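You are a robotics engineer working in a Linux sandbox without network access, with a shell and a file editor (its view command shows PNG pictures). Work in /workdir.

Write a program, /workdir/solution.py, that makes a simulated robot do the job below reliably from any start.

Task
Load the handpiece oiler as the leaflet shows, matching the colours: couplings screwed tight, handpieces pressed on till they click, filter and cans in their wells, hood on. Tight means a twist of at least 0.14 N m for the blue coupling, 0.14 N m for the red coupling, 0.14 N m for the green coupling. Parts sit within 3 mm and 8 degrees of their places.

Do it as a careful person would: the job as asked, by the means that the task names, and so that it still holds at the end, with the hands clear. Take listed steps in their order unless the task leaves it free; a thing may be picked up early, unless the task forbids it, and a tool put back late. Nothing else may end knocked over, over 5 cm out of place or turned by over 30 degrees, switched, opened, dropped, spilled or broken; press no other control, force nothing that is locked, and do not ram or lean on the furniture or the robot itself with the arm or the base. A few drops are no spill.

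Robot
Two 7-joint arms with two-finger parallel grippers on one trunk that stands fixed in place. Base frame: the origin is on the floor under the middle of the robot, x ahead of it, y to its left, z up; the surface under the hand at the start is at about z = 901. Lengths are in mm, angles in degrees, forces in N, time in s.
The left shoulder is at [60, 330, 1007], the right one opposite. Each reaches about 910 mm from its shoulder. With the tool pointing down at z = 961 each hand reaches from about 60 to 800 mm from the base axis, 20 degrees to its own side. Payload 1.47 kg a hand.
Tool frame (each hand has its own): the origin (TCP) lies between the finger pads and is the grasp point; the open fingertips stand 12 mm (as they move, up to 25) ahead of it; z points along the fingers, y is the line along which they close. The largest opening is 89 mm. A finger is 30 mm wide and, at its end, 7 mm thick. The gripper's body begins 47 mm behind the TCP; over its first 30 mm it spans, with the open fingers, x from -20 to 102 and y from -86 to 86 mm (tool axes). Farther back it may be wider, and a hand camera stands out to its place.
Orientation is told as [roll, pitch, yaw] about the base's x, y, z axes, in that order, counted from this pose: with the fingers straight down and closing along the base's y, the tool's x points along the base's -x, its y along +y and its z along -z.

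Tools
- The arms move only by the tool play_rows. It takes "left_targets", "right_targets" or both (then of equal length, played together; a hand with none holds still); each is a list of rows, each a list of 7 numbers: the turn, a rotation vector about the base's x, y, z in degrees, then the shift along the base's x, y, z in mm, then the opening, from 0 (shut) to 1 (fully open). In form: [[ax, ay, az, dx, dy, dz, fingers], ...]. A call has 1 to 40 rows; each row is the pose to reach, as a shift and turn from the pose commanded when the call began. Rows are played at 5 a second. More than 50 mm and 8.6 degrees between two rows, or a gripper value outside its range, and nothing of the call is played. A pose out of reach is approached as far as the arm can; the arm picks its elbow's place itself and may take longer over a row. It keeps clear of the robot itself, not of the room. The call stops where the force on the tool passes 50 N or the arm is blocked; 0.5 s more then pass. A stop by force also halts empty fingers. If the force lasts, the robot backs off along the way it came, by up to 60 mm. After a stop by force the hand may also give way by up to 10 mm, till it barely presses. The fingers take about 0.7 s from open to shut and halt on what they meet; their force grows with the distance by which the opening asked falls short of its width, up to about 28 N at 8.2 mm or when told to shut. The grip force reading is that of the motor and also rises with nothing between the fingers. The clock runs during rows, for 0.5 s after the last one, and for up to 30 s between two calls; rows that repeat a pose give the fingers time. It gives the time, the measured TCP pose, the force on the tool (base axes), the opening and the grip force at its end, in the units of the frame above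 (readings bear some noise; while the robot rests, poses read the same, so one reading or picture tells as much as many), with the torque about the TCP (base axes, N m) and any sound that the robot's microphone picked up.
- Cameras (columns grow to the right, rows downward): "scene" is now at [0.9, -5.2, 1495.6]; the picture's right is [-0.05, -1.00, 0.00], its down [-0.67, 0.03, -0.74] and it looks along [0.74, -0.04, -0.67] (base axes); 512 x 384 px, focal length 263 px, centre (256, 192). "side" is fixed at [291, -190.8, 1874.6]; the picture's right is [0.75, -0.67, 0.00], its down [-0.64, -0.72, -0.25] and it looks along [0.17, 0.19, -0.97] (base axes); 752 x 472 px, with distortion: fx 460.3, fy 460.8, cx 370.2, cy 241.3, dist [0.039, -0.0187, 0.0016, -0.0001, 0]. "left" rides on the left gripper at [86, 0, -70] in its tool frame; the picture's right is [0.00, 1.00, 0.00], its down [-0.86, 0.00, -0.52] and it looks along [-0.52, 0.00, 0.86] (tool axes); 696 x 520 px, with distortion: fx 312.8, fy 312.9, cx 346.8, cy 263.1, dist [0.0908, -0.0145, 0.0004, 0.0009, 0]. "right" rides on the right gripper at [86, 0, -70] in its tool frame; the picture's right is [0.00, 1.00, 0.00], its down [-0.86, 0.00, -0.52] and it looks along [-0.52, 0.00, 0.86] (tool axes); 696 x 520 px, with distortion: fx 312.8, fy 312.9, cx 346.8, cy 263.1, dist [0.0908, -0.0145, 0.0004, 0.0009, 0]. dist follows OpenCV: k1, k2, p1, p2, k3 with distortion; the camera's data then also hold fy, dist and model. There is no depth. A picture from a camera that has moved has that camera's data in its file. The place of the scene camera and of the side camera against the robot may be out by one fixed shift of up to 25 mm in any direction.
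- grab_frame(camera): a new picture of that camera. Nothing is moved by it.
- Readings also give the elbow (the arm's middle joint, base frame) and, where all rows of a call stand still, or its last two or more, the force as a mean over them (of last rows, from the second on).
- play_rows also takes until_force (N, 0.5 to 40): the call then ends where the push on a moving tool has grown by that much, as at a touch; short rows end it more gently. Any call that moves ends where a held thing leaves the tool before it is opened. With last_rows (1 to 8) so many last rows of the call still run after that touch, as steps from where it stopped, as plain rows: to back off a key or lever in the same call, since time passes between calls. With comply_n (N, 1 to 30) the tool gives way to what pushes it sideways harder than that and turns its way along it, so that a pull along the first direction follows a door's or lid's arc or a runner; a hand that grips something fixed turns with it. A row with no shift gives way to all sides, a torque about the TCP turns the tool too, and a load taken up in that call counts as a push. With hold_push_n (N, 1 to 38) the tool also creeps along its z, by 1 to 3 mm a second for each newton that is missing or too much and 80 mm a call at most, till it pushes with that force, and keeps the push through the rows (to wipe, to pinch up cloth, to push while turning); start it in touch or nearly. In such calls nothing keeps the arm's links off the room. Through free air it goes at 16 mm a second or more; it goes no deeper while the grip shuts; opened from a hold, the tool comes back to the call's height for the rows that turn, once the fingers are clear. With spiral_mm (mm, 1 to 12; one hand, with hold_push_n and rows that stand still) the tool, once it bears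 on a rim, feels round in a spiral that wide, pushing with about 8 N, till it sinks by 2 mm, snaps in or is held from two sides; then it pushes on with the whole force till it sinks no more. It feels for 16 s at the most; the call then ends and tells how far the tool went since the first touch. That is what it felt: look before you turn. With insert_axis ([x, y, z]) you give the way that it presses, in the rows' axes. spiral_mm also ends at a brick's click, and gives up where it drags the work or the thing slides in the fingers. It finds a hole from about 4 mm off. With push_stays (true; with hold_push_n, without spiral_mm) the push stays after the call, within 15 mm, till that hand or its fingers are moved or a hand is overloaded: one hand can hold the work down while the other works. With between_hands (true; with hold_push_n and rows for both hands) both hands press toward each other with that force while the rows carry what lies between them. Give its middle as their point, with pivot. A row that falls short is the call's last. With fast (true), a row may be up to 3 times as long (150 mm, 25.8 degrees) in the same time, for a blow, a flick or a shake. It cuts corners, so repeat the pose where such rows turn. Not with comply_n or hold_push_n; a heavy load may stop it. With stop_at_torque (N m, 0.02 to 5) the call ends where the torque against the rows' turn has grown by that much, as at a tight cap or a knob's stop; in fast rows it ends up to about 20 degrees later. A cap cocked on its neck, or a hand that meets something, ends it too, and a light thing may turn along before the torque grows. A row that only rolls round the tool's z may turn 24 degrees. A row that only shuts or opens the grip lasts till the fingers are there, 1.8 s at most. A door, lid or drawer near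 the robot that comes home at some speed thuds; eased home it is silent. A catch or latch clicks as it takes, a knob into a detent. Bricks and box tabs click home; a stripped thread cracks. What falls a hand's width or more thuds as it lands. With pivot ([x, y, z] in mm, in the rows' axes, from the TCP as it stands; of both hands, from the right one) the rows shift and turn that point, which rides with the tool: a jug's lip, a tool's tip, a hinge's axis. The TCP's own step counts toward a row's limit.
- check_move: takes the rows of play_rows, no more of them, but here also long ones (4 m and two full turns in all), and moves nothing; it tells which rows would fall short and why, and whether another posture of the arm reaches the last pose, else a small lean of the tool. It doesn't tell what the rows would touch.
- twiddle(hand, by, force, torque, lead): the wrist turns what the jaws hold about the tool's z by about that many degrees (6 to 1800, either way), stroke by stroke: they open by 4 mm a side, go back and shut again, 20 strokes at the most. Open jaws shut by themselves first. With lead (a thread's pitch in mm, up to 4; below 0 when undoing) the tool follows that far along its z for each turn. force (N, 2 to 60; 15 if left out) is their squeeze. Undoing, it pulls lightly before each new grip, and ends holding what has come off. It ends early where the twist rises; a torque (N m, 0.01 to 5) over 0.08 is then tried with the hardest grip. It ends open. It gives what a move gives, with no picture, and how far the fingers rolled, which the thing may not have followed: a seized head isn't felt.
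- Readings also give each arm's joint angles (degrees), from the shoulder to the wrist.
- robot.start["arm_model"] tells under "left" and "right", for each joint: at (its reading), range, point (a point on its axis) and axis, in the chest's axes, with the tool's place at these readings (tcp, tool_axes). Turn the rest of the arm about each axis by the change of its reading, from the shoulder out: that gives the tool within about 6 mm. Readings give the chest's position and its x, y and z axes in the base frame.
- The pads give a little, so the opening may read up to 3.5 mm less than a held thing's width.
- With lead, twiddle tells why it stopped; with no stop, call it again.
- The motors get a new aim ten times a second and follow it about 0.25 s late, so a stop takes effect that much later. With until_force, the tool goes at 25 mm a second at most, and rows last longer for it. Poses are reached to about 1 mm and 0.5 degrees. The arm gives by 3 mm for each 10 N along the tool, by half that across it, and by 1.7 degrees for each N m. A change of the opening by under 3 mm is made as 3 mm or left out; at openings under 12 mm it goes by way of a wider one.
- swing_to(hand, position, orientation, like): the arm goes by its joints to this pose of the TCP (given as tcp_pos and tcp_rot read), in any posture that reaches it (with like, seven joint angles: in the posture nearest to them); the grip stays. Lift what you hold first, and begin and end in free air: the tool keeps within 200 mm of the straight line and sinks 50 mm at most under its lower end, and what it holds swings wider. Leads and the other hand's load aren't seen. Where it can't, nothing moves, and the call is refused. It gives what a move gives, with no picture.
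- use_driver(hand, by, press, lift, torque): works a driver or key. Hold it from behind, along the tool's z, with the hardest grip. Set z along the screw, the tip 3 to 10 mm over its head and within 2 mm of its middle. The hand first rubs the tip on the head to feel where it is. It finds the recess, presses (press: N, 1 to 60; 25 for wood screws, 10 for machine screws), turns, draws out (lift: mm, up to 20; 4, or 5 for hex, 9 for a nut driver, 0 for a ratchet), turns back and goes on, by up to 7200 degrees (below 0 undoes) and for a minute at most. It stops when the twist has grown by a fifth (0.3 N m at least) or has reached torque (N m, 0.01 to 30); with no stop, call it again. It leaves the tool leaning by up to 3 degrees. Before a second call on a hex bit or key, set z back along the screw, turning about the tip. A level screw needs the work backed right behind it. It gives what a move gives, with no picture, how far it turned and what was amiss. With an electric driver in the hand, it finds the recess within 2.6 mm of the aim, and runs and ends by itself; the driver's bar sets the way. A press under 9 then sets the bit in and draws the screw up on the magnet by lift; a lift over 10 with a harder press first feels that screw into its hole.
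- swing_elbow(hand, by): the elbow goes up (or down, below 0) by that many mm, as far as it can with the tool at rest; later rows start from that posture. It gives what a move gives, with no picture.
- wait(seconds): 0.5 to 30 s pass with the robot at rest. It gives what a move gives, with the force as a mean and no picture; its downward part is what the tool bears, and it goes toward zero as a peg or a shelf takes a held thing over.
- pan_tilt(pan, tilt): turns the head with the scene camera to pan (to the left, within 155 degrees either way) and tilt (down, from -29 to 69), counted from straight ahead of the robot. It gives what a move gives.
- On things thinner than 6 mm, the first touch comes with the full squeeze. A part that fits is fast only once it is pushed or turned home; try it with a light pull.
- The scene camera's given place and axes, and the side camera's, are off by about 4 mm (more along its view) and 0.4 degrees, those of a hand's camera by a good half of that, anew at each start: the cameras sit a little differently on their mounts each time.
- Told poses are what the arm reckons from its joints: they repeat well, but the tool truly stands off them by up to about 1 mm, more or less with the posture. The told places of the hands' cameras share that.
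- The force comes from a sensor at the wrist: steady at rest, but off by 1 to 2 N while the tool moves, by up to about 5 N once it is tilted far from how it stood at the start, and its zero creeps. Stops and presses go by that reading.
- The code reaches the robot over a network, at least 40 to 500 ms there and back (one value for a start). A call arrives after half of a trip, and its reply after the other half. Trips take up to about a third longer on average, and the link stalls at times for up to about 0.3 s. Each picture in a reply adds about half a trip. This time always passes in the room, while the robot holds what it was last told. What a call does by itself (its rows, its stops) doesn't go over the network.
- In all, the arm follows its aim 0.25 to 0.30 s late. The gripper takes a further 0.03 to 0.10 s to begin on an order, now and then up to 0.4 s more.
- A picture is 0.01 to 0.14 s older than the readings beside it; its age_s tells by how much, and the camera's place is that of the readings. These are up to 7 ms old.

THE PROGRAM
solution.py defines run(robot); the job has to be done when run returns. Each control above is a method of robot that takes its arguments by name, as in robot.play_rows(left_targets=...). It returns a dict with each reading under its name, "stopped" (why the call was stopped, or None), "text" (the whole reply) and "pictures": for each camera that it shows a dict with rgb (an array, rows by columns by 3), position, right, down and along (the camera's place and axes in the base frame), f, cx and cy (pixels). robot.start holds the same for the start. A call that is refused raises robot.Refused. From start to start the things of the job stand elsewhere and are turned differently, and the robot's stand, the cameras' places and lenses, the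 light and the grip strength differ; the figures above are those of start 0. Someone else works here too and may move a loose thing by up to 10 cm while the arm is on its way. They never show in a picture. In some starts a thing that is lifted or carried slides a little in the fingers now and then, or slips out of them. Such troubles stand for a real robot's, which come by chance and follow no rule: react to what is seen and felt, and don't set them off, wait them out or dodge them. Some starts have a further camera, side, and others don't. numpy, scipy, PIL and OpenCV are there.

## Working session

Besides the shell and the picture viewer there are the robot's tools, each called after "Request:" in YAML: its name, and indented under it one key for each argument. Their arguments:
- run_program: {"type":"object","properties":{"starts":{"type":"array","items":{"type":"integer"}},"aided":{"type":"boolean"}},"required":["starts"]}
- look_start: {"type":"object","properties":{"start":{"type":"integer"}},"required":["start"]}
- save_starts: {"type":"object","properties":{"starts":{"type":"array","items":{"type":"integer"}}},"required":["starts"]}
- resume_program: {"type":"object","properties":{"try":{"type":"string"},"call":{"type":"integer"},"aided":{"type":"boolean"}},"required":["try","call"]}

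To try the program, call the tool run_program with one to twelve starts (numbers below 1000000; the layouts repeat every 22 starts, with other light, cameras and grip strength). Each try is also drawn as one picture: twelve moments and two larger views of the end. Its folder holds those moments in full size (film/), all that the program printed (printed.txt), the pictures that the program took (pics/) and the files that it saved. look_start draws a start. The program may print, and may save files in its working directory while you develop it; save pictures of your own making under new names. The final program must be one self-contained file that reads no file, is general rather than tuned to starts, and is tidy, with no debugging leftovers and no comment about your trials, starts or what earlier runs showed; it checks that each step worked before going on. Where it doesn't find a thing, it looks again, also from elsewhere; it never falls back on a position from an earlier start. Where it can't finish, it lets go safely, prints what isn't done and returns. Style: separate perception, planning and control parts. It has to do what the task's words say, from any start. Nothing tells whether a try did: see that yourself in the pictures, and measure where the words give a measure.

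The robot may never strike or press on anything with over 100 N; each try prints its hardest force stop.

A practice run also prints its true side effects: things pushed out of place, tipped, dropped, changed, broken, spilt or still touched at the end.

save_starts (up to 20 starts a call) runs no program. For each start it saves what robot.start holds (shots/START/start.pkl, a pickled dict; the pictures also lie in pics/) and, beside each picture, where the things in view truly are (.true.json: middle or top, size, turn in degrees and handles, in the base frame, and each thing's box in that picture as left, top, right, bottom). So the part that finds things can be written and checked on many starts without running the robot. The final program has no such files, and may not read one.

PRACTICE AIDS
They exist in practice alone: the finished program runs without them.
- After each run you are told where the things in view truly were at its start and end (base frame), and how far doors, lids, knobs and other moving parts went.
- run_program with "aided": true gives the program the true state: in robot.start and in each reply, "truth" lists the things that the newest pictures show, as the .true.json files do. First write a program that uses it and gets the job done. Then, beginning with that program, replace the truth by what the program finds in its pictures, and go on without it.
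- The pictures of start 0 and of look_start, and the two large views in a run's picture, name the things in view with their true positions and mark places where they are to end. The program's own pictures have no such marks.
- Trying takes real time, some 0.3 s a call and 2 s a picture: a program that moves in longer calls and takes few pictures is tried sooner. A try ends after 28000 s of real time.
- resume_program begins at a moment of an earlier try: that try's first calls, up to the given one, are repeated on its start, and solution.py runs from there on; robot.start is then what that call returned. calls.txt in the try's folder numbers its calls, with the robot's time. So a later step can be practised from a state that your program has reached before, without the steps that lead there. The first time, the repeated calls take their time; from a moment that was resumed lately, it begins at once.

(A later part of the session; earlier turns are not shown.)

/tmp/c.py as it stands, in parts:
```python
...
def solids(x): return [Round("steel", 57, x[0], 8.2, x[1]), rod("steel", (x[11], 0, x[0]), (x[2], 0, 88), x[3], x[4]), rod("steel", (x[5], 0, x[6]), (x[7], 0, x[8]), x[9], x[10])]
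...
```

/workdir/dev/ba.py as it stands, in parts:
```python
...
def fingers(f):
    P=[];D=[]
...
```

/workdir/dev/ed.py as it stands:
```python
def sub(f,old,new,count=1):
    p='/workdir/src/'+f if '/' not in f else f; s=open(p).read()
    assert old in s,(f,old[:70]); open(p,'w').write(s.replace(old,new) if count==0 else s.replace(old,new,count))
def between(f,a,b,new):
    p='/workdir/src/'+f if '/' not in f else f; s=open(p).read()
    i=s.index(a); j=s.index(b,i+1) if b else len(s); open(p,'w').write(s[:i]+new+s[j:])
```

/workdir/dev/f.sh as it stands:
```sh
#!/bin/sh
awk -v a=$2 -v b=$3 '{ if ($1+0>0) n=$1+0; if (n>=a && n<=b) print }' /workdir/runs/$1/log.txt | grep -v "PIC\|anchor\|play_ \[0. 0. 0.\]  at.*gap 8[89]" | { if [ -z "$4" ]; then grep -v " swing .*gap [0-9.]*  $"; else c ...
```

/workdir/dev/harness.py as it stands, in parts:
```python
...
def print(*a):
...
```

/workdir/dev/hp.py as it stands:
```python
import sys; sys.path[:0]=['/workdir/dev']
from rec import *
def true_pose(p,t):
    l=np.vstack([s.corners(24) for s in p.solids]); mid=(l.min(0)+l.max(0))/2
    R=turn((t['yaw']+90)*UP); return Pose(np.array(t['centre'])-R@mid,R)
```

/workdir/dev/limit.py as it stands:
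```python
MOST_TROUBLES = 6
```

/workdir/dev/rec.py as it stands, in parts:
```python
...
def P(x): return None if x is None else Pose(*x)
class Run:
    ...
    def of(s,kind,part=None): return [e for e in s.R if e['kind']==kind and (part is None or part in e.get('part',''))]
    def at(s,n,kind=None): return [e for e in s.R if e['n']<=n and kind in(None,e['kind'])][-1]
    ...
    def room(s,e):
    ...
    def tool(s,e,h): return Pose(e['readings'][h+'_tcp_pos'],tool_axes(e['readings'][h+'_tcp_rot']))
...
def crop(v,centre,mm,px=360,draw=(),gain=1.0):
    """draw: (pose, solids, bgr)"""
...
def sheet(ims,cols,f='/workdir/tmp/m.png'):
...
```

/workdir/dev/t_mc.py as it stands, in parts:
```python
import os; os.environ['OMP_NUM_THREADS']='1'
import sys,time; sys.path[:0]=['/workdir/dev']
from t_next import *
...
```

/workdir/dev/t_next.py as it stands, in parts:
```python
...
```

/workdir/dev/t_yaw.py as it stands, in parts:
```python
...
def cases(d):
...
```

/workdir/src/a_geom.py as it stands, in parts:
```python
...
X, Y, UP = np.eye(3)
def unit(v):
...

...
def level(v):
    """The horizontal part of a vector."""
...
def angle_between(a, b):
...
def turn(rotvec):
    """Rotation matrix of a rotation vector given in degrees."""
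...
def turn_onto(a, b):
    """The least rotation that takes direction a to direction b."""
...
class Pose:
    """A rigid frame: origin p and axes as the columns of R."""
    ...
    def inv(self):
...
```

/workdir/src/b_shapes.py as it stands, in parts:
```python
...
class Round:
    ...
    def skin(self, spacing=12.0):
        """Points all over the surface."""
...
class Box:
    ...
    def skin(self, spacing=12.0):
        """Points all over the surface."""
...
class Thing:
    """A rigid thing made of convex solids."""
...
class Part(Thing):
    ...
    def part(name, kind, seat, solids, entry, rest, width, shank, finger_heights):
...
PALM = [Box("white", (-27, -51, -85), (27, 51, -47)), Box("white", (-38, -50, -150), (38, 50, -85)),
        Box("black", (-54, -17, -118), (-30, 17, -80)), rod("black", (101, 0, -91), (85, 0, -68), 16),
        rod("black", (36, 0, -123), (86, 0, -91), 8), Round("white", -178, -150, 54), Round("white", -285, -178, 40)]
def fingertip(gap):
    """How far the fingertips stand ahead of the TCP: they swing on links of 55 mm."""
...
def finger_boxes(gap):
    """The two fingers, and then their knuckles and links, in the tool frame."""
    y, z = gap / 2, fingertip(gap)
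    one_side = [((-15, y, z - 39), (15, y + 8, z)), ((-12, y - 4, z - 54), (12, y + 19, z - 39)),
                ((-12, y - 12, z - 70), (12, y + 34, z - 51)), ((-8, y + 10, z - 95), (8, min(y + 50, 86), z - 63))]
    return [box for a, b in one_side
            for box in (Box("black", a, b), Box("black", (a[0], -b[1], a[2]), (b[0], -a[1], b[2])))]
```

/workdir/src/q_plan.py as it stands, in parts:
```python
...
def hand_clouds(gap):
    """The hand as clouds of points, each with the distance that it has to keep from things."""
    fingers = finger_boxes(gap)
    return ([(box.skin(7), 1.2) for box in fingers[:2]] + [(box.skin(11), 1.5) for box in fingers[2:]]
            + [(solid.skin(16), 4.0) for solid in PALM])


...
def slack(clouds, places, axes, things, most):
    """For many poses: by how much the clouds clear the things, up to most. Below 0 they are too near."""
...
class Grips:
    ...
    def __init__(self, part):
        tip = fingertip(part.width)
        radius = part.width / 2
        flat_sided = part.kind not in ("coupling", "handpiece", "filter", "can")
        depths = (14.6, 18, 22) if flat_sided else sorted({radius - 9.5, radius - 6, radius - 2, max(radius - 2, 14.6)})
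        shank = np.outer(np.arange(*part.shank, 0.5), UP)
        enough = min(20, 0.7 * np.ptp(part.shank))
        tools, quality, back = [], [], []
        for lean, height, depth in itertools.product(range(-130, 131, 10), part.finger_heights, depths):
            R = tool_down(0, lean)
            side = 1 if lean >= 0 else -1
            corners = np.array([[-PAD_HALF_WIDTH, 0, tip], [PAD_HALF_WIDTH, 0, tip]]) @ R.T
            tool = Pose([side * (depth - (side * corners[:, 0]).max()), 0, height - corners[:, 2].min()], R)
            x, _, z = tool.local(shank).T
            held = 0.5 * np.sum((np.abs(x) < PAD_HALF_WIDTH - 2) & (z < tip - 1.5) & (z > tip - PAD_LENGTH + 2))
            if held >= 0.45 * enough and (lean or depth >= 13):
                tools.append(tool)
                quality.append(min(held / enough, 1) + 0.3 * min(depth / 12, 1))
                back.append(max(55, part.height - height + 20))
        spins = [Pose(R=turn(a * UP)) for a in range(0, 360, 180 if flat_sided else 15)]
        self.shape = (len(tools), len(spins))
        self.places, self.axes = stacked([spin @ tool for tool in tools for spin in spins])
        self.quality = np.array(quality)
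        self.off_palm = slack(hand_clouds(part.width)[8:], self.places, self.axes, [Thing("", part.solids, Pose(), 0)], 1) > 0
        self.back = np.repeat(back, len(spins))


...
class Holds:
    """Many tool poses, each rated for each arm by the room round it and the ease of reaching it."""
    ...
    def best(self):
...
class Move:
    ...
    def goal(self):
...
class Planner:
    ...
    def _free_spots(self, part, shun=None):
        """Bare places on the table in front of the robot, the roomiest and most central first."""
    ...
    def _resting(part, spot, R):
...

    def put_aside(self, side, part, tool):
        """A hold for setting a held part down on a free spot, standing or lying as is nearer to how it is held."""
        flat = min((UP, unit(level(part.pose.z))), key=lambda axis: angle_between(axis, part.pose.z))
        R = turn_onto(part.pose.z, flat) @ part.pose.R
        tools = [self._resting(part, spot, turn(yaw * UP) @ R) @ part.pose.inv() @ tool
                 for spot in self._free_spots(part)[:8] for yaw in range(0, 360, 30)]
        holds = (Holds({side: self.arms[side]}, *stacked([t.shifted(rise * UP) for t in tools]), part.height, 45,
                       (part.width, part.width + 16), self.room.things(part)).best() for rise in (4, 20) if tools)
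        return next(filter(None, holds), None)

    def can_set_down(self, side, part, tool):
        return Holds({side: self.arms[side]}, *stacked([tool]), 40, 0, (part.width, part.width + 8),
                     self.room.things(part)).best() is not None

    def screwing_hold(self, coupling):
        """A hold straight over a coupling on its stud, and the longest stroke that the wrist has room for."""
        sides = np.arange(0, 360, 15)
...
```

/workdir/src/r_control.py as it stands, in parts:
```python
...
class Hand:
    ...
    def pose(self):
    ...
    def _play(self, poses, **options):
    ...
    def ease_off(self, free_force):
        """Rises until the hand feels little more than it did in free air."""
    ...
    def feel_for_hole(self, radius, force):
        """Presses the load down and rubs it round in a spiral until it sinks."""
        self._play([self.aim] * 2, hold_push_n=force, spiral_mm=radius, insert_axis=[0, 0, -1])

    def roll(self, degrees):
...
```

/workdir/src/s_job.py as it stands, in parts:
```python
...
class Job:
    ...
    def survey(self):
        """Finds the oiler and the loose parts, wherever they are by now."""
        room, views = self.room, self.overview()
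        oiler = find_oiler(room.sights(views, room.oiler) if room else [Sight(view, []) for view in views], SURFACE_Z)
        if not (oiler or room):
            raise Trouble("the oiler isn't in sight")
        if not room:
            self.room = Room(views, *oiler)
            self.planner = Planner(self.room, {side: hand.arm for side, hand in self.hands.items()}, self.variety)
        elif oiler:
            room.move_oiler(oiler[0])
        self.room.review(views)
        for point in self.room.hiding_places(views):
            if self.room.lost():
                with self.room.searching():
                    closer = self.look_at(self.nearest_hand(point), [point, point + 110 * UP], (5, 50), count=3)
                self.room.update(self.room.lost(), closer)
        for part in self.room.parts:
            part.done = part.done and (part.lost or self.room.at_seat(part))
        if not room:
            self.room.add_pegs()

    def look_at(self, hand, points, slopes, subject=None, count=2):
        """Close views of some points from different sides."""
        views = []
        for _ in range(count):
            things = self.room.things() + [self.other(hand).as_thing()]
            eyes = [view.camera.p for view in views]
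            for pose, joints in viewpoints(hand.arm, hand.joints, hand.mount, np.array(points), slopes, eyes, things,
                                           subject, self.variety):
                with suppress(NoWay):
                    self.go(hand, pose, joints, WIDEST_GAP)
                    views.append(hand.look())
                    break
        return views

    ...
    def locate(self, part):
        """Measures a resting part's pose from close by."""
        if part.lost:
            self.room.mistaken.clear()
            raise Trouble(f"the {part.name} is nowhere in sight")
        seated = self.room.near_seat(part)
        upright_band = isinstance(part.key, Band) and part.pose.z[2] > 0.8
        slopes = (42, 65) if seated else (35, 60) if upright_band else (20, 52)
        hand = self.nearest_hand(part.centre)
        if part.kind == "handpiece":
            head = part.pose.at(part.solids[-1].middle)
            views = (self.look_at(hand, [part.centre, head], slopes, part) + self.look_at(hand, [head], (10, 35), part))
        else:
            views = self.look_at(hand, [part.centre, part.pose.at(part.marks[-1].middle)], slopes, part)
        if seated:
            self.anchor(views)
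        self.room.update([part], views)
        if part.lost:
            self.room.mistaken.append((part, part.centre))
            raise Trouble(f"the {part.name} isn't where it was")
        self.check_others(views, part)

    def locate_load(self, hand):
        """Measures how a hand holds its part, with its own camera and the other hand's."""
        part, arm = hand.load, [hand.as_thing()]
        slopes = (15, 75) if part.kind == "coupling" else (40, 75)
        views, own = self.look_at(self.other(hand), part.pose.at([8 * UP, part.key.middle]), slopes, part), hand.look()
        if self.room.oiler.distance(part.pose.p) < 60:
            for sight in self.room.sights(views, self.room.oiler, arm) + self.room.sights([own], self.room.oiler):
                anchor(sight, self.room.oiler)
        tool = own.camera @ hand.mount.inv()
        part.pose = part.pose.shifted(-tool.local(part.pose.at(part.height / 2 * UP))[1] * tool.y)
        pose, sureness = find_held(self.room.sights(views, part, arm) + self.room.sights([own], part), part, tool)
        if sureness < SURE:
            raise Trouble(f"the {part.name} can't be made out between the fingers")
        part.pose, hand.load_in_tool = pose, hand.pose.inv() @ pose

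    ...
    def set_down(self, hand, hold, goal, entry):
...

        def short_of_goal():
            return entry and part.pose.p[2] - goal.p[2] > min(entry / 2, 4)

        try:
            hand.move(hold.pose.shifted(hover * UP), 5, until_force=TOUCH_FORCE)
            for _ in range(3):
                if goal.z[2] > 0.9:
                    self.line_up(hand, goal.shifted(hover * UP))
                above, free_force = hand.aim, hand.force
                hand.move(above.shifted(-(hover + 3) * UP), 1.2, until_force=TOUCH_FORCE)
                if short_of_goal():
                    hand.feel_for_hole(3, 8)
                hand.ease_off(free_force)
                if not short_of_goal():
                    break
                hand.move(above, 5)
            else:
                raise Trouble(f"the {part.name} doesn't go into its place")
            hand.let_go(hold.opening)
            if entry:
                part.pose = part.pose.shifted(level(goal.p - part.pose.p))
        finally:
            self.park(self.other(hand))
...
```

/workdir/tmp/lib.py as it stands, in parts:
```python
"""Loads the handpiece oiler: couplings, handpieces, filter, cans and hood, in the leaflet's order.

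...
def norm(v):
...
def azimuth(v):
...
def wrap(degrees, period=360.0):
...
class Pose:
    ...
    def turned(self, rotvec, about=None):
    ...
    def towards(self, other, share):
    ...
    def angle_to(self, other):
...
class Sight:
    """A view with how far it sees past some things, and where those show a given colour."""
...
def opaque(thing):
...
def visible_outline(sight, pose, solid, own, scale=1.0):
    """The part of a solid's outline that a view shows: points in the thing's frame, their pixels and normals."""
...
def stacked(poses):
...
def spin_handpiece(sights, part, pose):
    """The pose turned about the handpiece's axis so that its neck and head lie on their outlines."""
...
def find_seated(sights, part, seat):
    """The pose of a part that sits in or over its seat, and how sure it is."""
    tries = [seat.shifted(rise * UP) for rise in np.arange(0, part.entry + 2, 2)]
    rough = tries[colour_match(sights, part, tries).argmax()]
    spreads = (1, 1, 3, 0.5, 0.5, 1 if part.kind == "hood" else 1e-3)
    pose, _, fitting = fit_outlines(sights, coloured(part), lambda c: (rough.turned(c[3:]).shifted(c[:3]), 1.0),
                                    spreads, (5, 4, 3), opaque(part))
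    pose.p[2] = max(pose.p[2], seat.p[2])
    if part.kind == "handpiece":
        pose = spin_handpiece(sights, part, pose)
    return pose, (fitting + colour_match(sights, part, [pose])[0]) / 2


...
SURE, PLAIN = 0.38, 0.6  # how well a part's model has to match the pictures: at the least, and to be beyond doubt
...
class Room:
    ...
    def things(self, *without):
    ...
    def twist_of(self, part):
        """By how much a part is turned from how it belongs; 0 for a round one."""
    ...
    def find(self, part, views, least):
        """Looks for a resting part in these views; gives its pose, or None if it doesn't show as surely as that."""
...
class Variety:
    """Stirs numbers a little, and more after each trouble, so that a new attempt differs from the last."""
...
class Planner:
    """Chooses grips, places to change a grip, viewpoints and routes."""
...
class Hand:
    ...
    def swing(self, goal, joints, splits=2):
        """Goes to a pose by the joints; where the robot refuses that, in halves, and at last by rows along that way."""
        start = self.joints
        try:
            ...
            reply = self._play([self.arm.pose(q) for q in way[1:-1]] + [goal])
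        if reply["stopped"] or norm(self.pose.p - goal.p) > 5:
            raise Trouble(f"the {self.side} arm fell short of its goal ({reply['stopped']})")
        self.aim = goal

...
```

View /workdir/tmp/m.png

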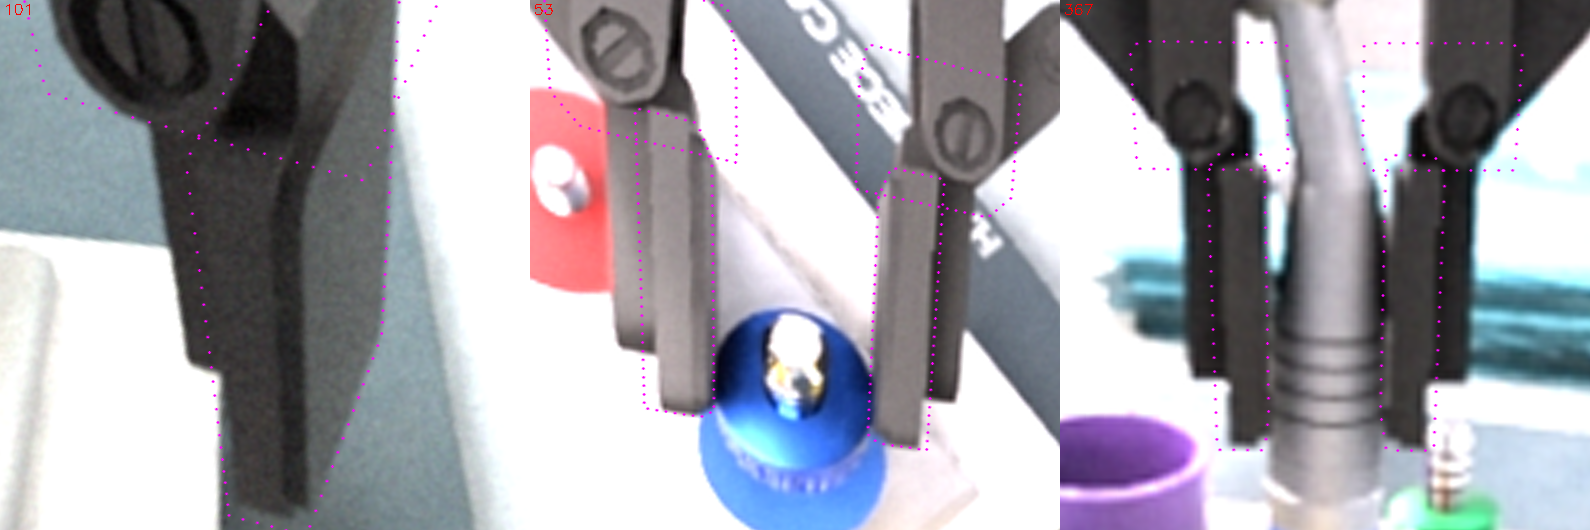

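```bash
cd /workdir && grep -n "finger_boxes\|hand_clouds" src/*.py | cut -c1-150; cat > tmp/e.py <<'EOF'
import sys; sys.path[:0]=['/workdir/dev']
from ed import *
between('b_shapes.py','''    """The two fingers, and then their''','''    return [box for a, b in one_side''','''    """The two pads, the bars that back them, and then their knuckles and links, in the tool frame."""
    y, z = gap / 2, fingertip(gap)
    one_side = [((-15, y, z - 39), (15, y + 7.5, z)), ((-11, y + 6, z - 39), (11, y + 12.5, z - 10)),
                ((-12, y - 4, z - 54), (12, y + 19, z - 39)), ((-12, y - 12, z - 70), (12, y + 34, z - 51)),
                ((-8, y + 10, z - 95), (8, min(y + 50, 86), z - 63))]
''')
sub('q_plan.py','''for box in fingers[:2]] + [(box.skin(11), 1.5) for box in fingers[2:]]''','''for box in fingers[:4]] + [(box.skin(11), 1.5) for box in fingers[4:]]''')
sub('q_plan.py','''        self.off_palm = slack(hand_clouds(part.width)[8:], self.places, self.axes, [Thing("", part.solids, Pose(), 0)], 1) > 0
''','''        palm = hand_clouds(part.width)[-len(PALM):]
        self.off_palm = slack(palm, self.places, self.axes, [Thing("", part.solids, Pose(), 0)], 1) > 0
''')
between('q_plan.py','''    def put_aside''','''    def can_set_down''','''    def put_aside(self, side, part, tool):
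        """A hold for setting a held part down on a free spot, standing or lying, if can be much as it is held."""
        along = unit(level(part.pose.z) if abs(part.pose.z[2]) < 0.8 else np.cross(tool.y, UP))
        axes = sorted((UP, along, -along), key=lambda axis: angle_between(axis, part.pose.z))
        spots = self._free_spots(part)[:8]
        for rise, axis in itertools.product((4, 20), axes) if len(spots) else ():
            R = turn_onto(part.pose.z, axis) @ part.pose.R
            tools = [self._resting(part, spot + rise * UP, turn(yaw * UP) @ R) @ part.pose.inv() @ tool
                     for spot in spots for yaw in range(0, 360, 30)]
            hold = Holds({side: self.arms[side]}, *stacked(tools), part.height, 45, (part.width, part.width + 16),
                         self.room.things(part)).best()
            if hold:
                return hold
        return None

''')
sub('r_control.py','''        """Presses the load down and rubs it round in a spiral until it sinks."""
        self._play([self.aim] * 2, hold_push_n=force, spiral_mm=radius, insert_axis=[0, 0, -1])
''','''        """Presses the load down and rubs it round in a spiral; True if it was felt to sink in."""
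        reply = self._play([self.aim] * 2, hold_push_n=force, spiral_mm=radius, insert_axis=[0, 0, -1])
        return "sank" in (reply["stopped"] or "")
''')
sub('s_job.py','''        def short_of_goal():
            return entry and part.pose.p[2] - goal.p[2] > min(entry / 2, 4)
''','''        def short_of_goal(allowance=0):
            return entry and part.pose.p[2] - goal.p[2] > min(entry / 2, 4) + allowance
''')
sub('s_job.py','''                if short_of_goal():
                    hand.feel_for_hole(3, 8)
                hand.ease_off(free_force)
                if not short_of_goal():
''','''                sank = short_of_goal() and hand.feel_for_hole(3, 8)
                hand.ease_off(free_force)
                if not short_of_goal(2.5 if sank else 0):
''')
between('s_job.py','''    def look_at''','''            things = self.room.things() + [self.other''','''    def look_at(self, hand, points, slopes, subject=None):
        """Close views of some points from different sides, one for each of these ranges of angles from the vertical."""
        views = []
        for slope in slopes:
''')
sub('s_job.py','''np.array(points), slopes, eyes, things,''','''np.array(points), slope, eyes, things,''')
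sub('s_job.py','''[point, point + 110 * UP], (5, 50), count=3)''','''[point, point + 110 * UP], [(5, 50)] * 3)''')
sub('s_job.py','''        slopes = (42, 65) if seated else (35, 60) if upright_band else (20, 52)
''','''        slopes = [(42, 65) if seated else (35, 60) if upright_band else (20, 52)] * 2
''')
sub('s_job.py','''            views = (self.look_at(hand, [part.centre, head], slopes, part) + self.look_at(hand, [head], (10, 35), part))
''','''            views = self.look_at(hand, [part.centre, head], slopes, part) + self.look_at(hand, [head], [(10, 35)] * 2, part)
''')
sub('s_job.py','''        slopes = (15, 75) if part.kind == "coupling" else (40, 75)
''','''        slopes = [(40, 75), (15, 75) if part.kind == "coupling" else (40, 75)]
''')
EOF
python3 tmp/e.py && sh dev/mk.sh && grep -n "def turn_onto" -A8 src/a_geom.py; cat dev/t_mc.py | head -50
```

```text
src/b_shapes.py:204:def finger_boxes(gap):
src/c_view.py:74:        for box in finger_boxes(gap) + [Box("white", (-27, -86, -62), (27, 86, -46))]:
src/q_plan.py:16:def hand_clouds(gap):
src/q_plan.py:18:    fingers = finger_boxes(gap)
src/q_plan.py:58:    return Thing("arm", finger_boxes(gap) + PALM + links, tool, margin=25)
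src/q_plan.py:87:        self.off_palm = slack(hand_clouds(part.width)[8:], self.places, self.axes, [Thing("", part.solids, Pose(), 0)], 1) > 0
src/q_plan.py:124:            self.room = slack(hand_clouds(gap), places + shift, axes, things, self.room)
src/q_plan.py:365:    room = slack(hand_clouds(WIDEST_GAP), places, axes, things, np.where(framed & (in_sight > -3), 50, -ROOMY))
src/r_control.py:72:        return hand_clouds(round(self.gap)) + (part_clouds(self.load, self.load_in_tool) if self.load else [])
64:def turn_onto(a, b):
65-    """The least rotation that takes direction a to direction b."""
66-    across = np.cross(a, b)
67-    if norm(across) < 1e-9:
68-        across = axes_along(a)[:, 0]
69-    return turn(unit(across) * angle_between(a, b))
70-
71-
72-def axes_along(z, x=None):
import os; os.environ['OMP_NUM_THREADS']='1'
import sys,time; sys.path[:0]=['/workdir/dev']
from t_next import *
from multiprocessing import Pool
N=['016_start22','015_start1','016_start2','016_start3','014_start4','016_start27','015_start6','014_start7','016_start30','015_start9','016_start10','016_start11','015_start12','014_start13','016_start14','016_start15','015_start16','016_start17','015_start18','016_start19','015_start20','016_start21']
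def one(k):
    r,e,room,p,Pl=setup(N[k]); out=[]; P0={x:x.pose for x in room.parts}
    for j in range(int(sys.argv[1]),int(sys.argv[2])):
        g=np.random.default_rng(100*k+j)
        for x in room.parts: x.pose=P0[x]
        while True:
            l=[g.uniform(-70,180),g.uniform(-295,-230),0]; az=g.uniform(0,360); c=room.oiler.pose.at(l)
            if room.board.distance(c)>0: c[2]=room.table.pose.p[2]
            R=axes_along(heading(az),UP); p.pose=Pose(c+p.key.radius*UP-R@p.key.middle,R)
            if min(t.distance(p.pose.at(np.vstack([s.skin(4) for s in p.solids]))).min()-(0 if t.name in('table','board') else 6) for t in room.things(p))>-.3: break
        o='%d/%d %s az %d:'%(k,j,np.round(l[:2]),az); t0=time.time(); n=0
        for n in range(6):
            m=Pl.next_move(p)
            if not m: o+=' NONE'; break
            arm=r.arms[m.take.side]; out_=1 if m.take.side=='left' else -1
            q0=arm.solve([400,200*out_,1170],tool_down(0,30))[0][0]
            if not route(arm,q0,m.take.back_joints,hand_clouds(round(m.take.opening)),room.things()): o+=' NOROUTE1'
            m.part.pose=m.leave.pose@m.take.pose.inv()@m.part.pose
            if not route(arm,m.take.lifted_joints,m.leave.lifted_joints,hand_clouds(round(m.take.width))+part_clouds(m.part,m.leave.pose.inv()@m.part.pose),room.things(m.part)): o+=' NOROUTE2'
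            o+=' [%s%s]'%(m.part.name[0]+'h ' if m.part is not p else '',hs(m.take).replace('lean ','').replace('cam ','').replace('open ',''))
            if m.to_seat: break
        out.append((n>2 or 'NO' in o,o+' %.0fs'%(time.time()-t0)))
    return out
if __name__=='__main__':
    with Pool(2) as pool:
        for out in pool.imap(one,[int(a) for a in sys.argv[3:]] or range(22)):
            for bad,o in out:
                if bad or len(sys.argv)>3: print(o,flush=True)
```

```bash
cd /workdir && sh dev/f.sh 017_start59 605 653 | cut -c1-190; echo; sh dev/f.sh 017_start55 750 764 all| cut -c1-190
```

```text
606 1235 r play_ [-6.2 -4.5 87.7] at [550.7 98.8 1107.9] F [-0.5 1.0 -0.7] gap 34.9 
 find_seated sure 0.52
 find green handpiece foot [561.3 104.8 968.4] tilt 0.1 az -27 yaw 2.0 seatoff [0.4 -0.1 1.4] | TRUE(621) err [0.3 -1.1 0.5] tilt 0 yaw 8
622 1261 l play_ [0. 0. 0.] at [505.5 71.9 1193.4] F [-0.7 0.3 0.8] gap 0.0 
626 1271 l play_ [-0.8 -0.1 -31.5] uf4 at [564.5 104.1 1085.9] F [-0.4 0.3 1.8] gap 0.0 STOP
627 1272 l play_ [0. 0. -2.5] at [564.1 104.5 1085.8] F [-0.4 0.5 4.1] gap 0.0 
628 1273 l play_ [0.3 -0.3 -2.5] at [564.6 104.0 1085.5] F [-0.6 0.4 7.0] gap 0.0 
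629 1274 l play_ [-0.3 0.2 -2.5] at [564.4 104.1 1085.4] F [-0.3 0.5 9.7] gap 0.0 
630 1275 l play_ [-0.1 0.2 -2.5] at [564.3 104.2 1085.3] F [0.2 0.2 13.9] gap 0.0 
631 1276 l play_ [-0. 0. -2.5] at [565.0 103.9 1085.1] F [-0.2 0.6 16.2] gap 0.0 
632 1277 l play_ [-0.9 0.4 -2.5] at [564.3 104.3 1085.1] F [0.0 0.1 18.5] gap 0.0 
633 1278 l play_ [-0.2 -0. -2.5] at [564.6 103.7 1085.0] F [0.4 0.4 22.0] gap 0.0 
634 1280 l play_ [-0.6 0.7 -2.5] at [563.9 105.4 1084.8] F [0.8 0.7 24.5] gap 0.0 
635 1281 l play_ [0.1 -1. -2.5] at [564.0 104.5 1083.9] F [-0.5 1.6 27.2] gap 0.0 {'heard': 'snap'}
636 1282 l play_ [0. 0. 15.2] at [563.2 104.7 1084.3] F [1.5 -0.3 8.9] gap 0.0 
637 1283 l play_ [0. 0. 4.3] at [562.7 104.9 1084.5] F [0.9 0.4 4.0] gap 0.0 
638 1284 l play_ [-0.1 0. 26.5] at [562.0 104.7 1109.4] F [-0.4 0.2 0.6] gap 0.0 
 find_seated sure 0.51
 find green handpiece foot [561. 104.9 967.3] tilt 0.0 az -24 yaw 17.0 seatoff [0. 0. 0.2] | TRUE(652) err [-0.2 -0.3 0.4] tilt 0 yaw 8
!! 652 Trouble: the green handpiece doesn't sit right.

 find splash hood foot [682. 138. 902.] tilt 0.0 az 0 yaw 8.2 | TRUE(750) err [-0. -0. 0.7] tilt 0 yaw 8
 next_move splash hood: r lean 40 cam 8 open 65 -> r lean 39 cam 7 open 65 seat True merit 1.8
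751 1555 l swing at [513.1 388.8 1205.9] q [-2 -3 -4 81 -1 96 -65] gap 88.8 
752 1558 l swing at [299.8 519.5 1199.5] q [-37 -36 -1 112 0 93 -3] gap 88.8 
753 1560 r play_ [0. 0. 0.] at [299.8 -519.6 1200.5] F [0.5 0.5 0.0] gap 66.0 
754 1563 r swing at [608.3 -354.1 1211.4] q [2 1 1 83 -14 76 20] gap 66.0 
755 1564 r swing at [659.8 134.9 1122.5] q [43 37 0 55 -27 57 44] gap 66.0 
 shift_of [-1. -0.7 0. ] foot [681. 137.3 902. ] tilt 0.0 az 0 yaw 8.2 | TRUE(757) err [-1. -0.7 0.7] tilt 0 yaw 8
758 1570 r play_ [17.7 2. -51.7] uf4 at [678.2 136.8 1070.7] F [0.5 2.4 -1.6] gap 66.0 
759 1571 r play_ [0. 0. 0.] at [677.7 137.1 1071.0] F [-0.5 1.5 -0.8] gap 50.8 
760 1573 r play_ [0. 0. 45.] at [677.0 136.7 1115.1] F [0.8 2.5 -4.7] gap 50.8 
761 1577 r swing at [651.8 114.3 1256.4] q [42 30 0 50 -26 57 42] gap 50.8 
762 1578 r swing at [589.1 -37.8 1338.7] q [34 1 0 77 -20 56 32] gap 50.8 
763 1580 r swing at [585.7 -84.1 1247.0] q [32 -4 -2 92 -17 55 27] gap 50.8 
!! 763 Trouble: the right arm fell short of its goal (None).
764 1584 r swing at [538.1 -111.9 1350.3] q [31 -15 -1 92 -16 55 27] gap 50.8 
```

```bash
cd /workdir && sed -n 760,764p runs/017_start55/calls.txt | cut -c1-260; sh dev/f.sh 017_start55 764 770 all | cut -c1-200; cat dev/t_yaw.py; python3 dev/t_yaw.py '017_*' | tail -20
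```

```text
760 1578.3 s swing_to
761 1579.5 s swing_to
762 1583.5 s swing_to
763 1585.7 s swing_to
764 1588.7 s play_rows
764 1584 r swing at [538.1 -111.9 1350.3] q [31 -15 -1 92 -16 55 27] gap 50.8 
765 1586 r swing at [307.8 -60.9 1108.3] q [50 -52 1 151 -12 43 19] gap 50.8 
766 1589 r play_ [0. 0. -218.] uf4 at [308.0 -61.0 1062.9] F [0.3 1.9 -2.5] gap 50.8 STOP
767 1591 r play_ [0. 0. 0.] at [306.9 -61.7 1064.2] F [0.4 1.9 -0.2] gap 70.4 
768 1592 r play_ [-17.2 -13.3 60. ] at [289.8 -75.0 1123.7] F [0.5 2.0 -0.5] gap 70.4 
769 1594 r swing at [389.8 -308.7 1161.4] q [6 -46 1 131 -4 71 7] gap 70.4 
770 1596 r swing at [300.0 -520.5 1200.0] q [-38 -35 -1 112 0 93 -4] gap 70.4 
import os; os.environ['OMP_NUM_THREADS']='1'
import sys; sys.path[:0]=['/workdir/dev']
from rec import *
from hp import true_pose
from multiprocessing import Pool
def cases(d):
    r=Run(d)
    for e in r.of('find','handpiece'):
        room=r.room(e); p=room.P[e['part']]
        if len(e['views'])>4 or p.lost or p.pose.z[2]<.9: continue
        t=e['truth'][p.name]
        if t['n']<e['views'][0][0]: continue
        yield r,e,room,p,t,room.at_seat(p)
def one(d):
    out=[]
    for r,e,room,p,t,seated in cases(d):
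        V=r.views(e); pose=room.find(p,V,SURE)
        out.append((d[-11:],e['n'],seated,len(V),t['tilt'],round(wrap(azimuth(pose.x)-t['yaw']-90)) if pose else 99))
    return out
if __name__=='__main__':
    with Pool(2) as pool: A=sum(pool.map(one,[d for a in sys.argv[1:] for d in sorted(glob.glob('/workdir/runs/'+a))]),[])
    for s in (0,1):
        B=[a for a in A if a[2]==s]; print(s,len(B),'rms',np.sqrt(np.mean([a[5]**2 for a in B])).round(1),[a[5] for a in B]); print([a for a in B if abs(a[5])>4])
0 36 rms 1.8 [-2, 0, 1, -3, -4, 1, 1, -2, -1, -3, 0, -1, 0, -1, -2, 0, -2, -4, 1, 1, -1, 1, 0, -2, 2, -2, -1, -1, -1, -3, 0, -1, 0, 0, -2, -3]
[]
1 83 rms 2.4 [3, 3, -1, -1, -2, -3, 3, 1, -2, 2, -1, -1, 1, 1, 1, -2, 0, 0, 2, 2, -3, -2, -3, 2, 1, 0, 0, -1, 0, 3, 3, 3, 3, 3, 0, 0, -1, 0, 0, -1, 1, 2, 1, 3, 2, 1, 0, 2, 4, -4, 7, -3, -3, -3, -6, 9, -1, 0, 0, 1, -3, 0, 2, 2, 0, 1, 2, 0, 0, 0, 0, 0, -1, 2, 2, 1, -1, 2, 2, 1, 2, 2, -5]
[('017_start59', 490, True, 4, 0, 7), ('017_start59', 621, True, 4, 0, -6), ('017_start59', 652, True, 4, 0, 9), ('017_start66', 580, True, 4, 0, -5)]
```

```bash
cd /workdir && (timeout 560 python3 dev/t_mc.py 0 3 > tmp/mc.txt 2>&1; cut -c1-200 tmp/mc.txt)
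```

```text
2/0 [  92. -252.] az 10: [gh r 0 42 29 w 19] [rh r 0 48 34 w 24] [r 0 10 40 w 24] [l 9 -119 40 w 24] 37s
```

```bash
cd /workdir && cat dev/hp.py | head -20; cat > tmp/x.py <<'EOF'
import sys; sys.path[:0]=['/workdir/dev']
from rec import *
ims=[]
r=Run('017_start59')
for n in(490,621,652):
    e=r.at(n,'find'); room=r.room(e); p=room.P[e['part']]; t=e['truth'][p.name]; V=r.views(e); pose=room.find(p,V,SURE)
    tp=pose.turned(wrap(t['yaw']+90-azimuth(pose.x))*UP)
    for v in V:
        print(n,v.n,round(wrap(azimuth(v.camera.p-pose.p)-azimuth(tp.x))),round(angle_between(v.camera.p-pose.at([0,0,90]),UP)),round(norm(v.camera.p-pose.at([0,0,90]))))
        ims.append(crop(v,pose.at([4,0,85]),22,330,[(x,[visible_outline(Sight(v,[]),x,so,opaque(p))[0] for so in p.solids[5:]],c) for x,c in((tp,(0,255,0)),)]))
sheet(ims,4)
EOF
python3 tmp/x.py
```

```text
import sys; sys.path[:0]=['/workdir/dev']
from rec import *
def true_pose(p,t):
    l=np.vstack([s.corners(24) for s in p.solids]); mid=(l.min(0)+l.max(0))/2
    R=turn((t['yaw']+90)*UP); return Pose(np.array(t['centre'])-R@mid,R)
490 481 -81 60 198
490 484 7 60 201
490 487 -56 25 220
490 490 93 34 218
621 612 -81 60 195
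621 615 7 60 200
621 618 6 17 220
621 621 145 33 216
652 643 -81 60 198
652 646 7 60 201
652 649 6 17 221
652 652 145 33 216
```

View /workdir/tmp/m.png

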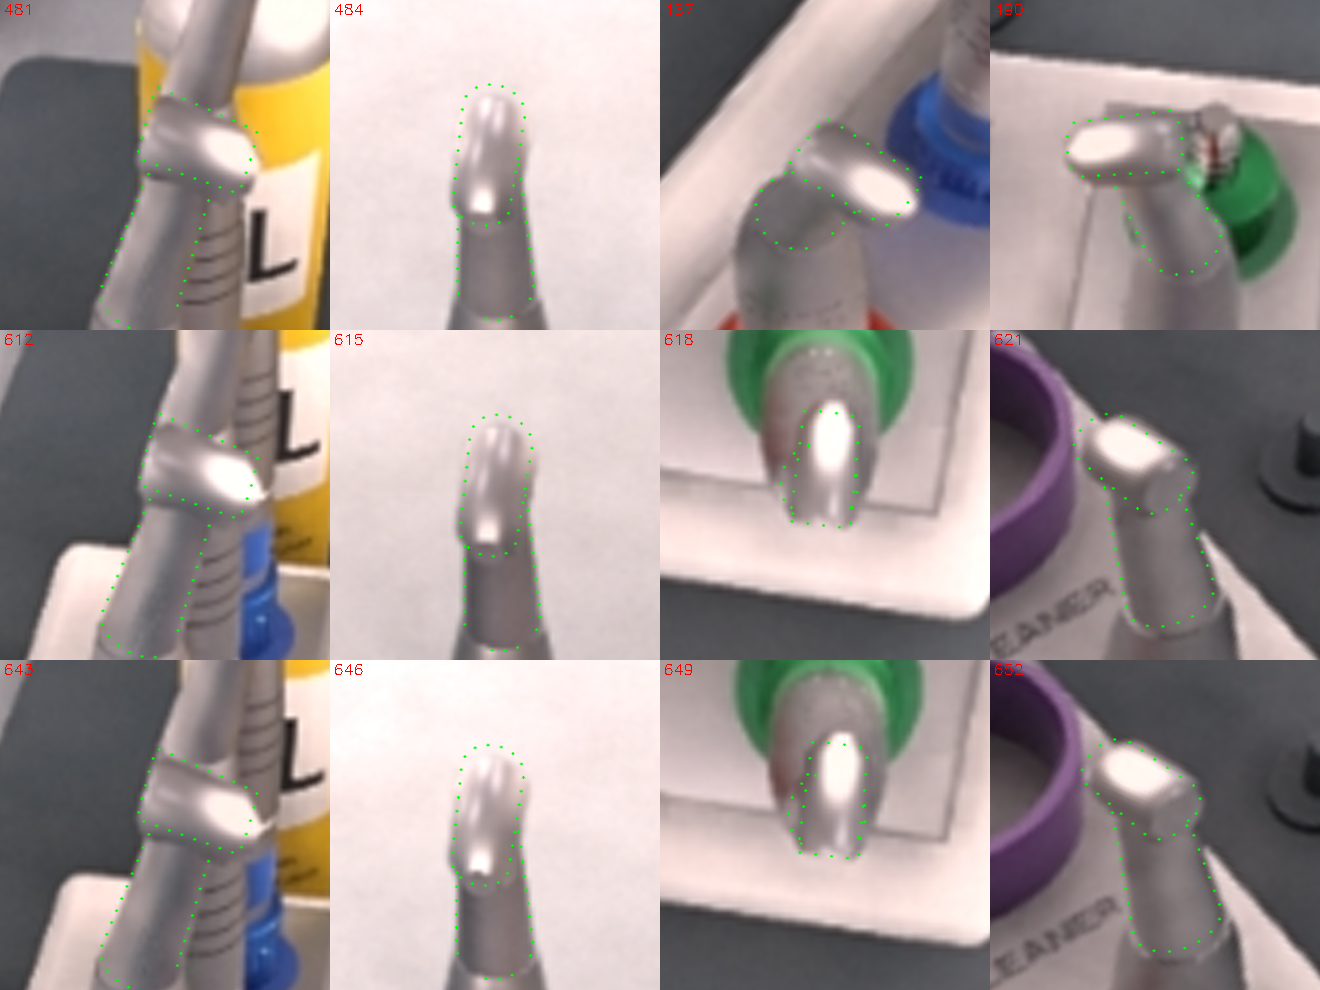

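```bash
cd /workdir && cat > tmp/x.py <<'EOF'
import sys; sys.path[:0]=['/workdir/dev']
from t_yaw import *
def two(d):
    out={}
    for r,e,room,p,t,seated in cases(d):
        if not seated: continue
        pose=room.find(p,r.views(e),SURE); o=e['truth']['handpiece oiler']['yaw']
        out.setdefault(p.name[0],[]).append('%d/%d/%d'%(round(room.twist_of(p)),round(wrap(azimuth(pose.x)-azimuth(room.oiler.pose.x))),wrap(t['yaw']-o)))
    return d[-7:],' | '.join(' '.join(v) for v in out.values())
with Pool(2) as pool:
    for x in pool.imap(two,sorted(glob.glob('/workdir/runs/017_*'))): print(*x)
EOF
echo "prior/measured/true"; python3 tmp/x.py
```

```text
prior/measured/true
start46 0/3/0 3/3/0 | 0/-2/-1 -2/-3/-2 | 0/-3/-1 -3/-4/-1
start47 0/5/2 1/-1/-2 -1/-4/-2 | 0/6/4 1/-2/-1 -2/-3/-2 | 0/2/1 2/2/1
start53 0/-1/-2 -1/-4/-2 | 0/1/1 1/2/2 | 0/2/0 2/3/1
start55 0/0/3 0/0/2 | 0/-5/-2 -1/3/1 3/2/1 | 0/0/0 0/0/0
start56 0/-1/0 -1/0/0 | 0/4/1 4/5/2 | 0/5/2 1/2/-1 2/2/-1
start57 0/0/0 0/0/0 | 0/0/1 0/1/1 | 0/4/4 4/4/5
start58 0/0/-1 0/1/-1 | 0/0/-1 0/2/-1 | 0/3/1 3/3/2
start59 0/-1/-1 -1/0/-2 | 0/6/2 1/-7/-3 -1/9/2 1/-12/-9 -1/-2/1 -2/-3/0 | 0/-4/2 -4/11/2 11/1/2
start62 0/-2/-2 -2/-2/-2 | 0/2/1 2/-1/1 | 0/1/1 1/3/1
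start63 0/2/0 2/1/1 | 0/1/0 1/2/0 | 0/3/3 3/3/3
start64 0/0/0 0/0/0 | 0/1/0 1/0/0 | 0/2/0 2/3/1
start66 0/1/0 1/0/1 | 0/5/3 1/1/-1 1/1/0 | 0/5/4 1/2/0 2/-5/0
```

```bash
cd /workdir && cat > tmp/e.py <<'EOF'
import sys; sys.path[:0]=['/workdir/dev']
from ed import *
sub('e_find.py','''    """The pose of a part that sits in or over its seat, and how sure it is."""''','''    """The pose of a part that sits in or over its seat, and how sure it is.

    A handpiece's spin is hard to see, so a small difference from the expected one is believed only in part.
    """''')
sub('e_find.py','''        pose = spin_handpiece(sights, part, pose)
    return pose, (fitting''','''        spun = spin_handpiece(sights, part, pose)
        pose = pose.towards(spun, 0.65) if pose.angle_to(spun) < 15 else spun
    return pose, (fitting''')
sub('r_control.py','''        if reply["stopped"] or norm(self.pose.p - goal.p) > 5:
''','''        if not reply["stopped"] and 5 < norm(self.pose.p - goal.p) < 20:
            reply = self._play([self.aim.towards(goal, 0.5), goal, goal])
        if reply["stopped"] or norm(self.pose.p - goal.p) > 5:
''')
EOF
python3 tmp/e.py && echo 'MOST_TROUBLES = 10' > dev/limit.py && sh dev/build.sh dev/limit.py && python3 -m pyflakes tmp/lib.py; cat > tmp/x.py <<'EOF'
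import sys; sys.path[:0]=['/workdir/dev']
from rec import *
import time
for d in sorted(glob.glob('/workdir/runs/017_*'))[::3]:
    r=Run(d); out=[]
    seen=set()
    for e in r.of('held'):
        if e['part'] in seen: continue
        seen.add(e['part'])
        room=r.room(e); p=room.P[e['part']]; side=[h for h in e['hands'] if e['hands'][h]['load']][0]
        pl=Planner(room,r.arms,Variety()); t0=time.time()
        tool=r.tool(e,side); h=pl.put_aside(side,p,tool)
        out.append(p.name[:6]+(' NONE' if not h else ' %d %.0fs'%(angle_between((h.pose@tool.inv()@p.pose).z,UP),time.time()-t0)))
    print(d[-7:],'; '.join(out))
EOF
python3 tmp/x.py
```

```text
start46 blue c 90 0s; red co 89 0s; green  90 0s; blue h 0 0s; red ha 0 0s; green  0 0s; splash 0 0s; mist f 0 0s; cleane 0 0s; oil ca 0 0s
start55 blue c 90 0s; red co 90 0s; green  90 0s; blue h 0 0s; red ha 0 0s; green  0 0s; mist f 0 0s; cleane 0 0s; oil ca 0 0s; splash 0 0s
start58 blue c 90 0s; red co 90 0s; green  90 0s; blue h 0 0s; red ha 0 0s; green  0 0s; mist f 0 0s; cleane 0 0s; oil ca 0 0s; splash 0 0s
start63 blue c 0 0s; red co 90 0s; green  90 0s; blue h 0 0s; red ha 0 0s; green  0 0s; mist f 0 0s; cleane 0 0s; oil ca 0 0s; splash 0 0s
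```

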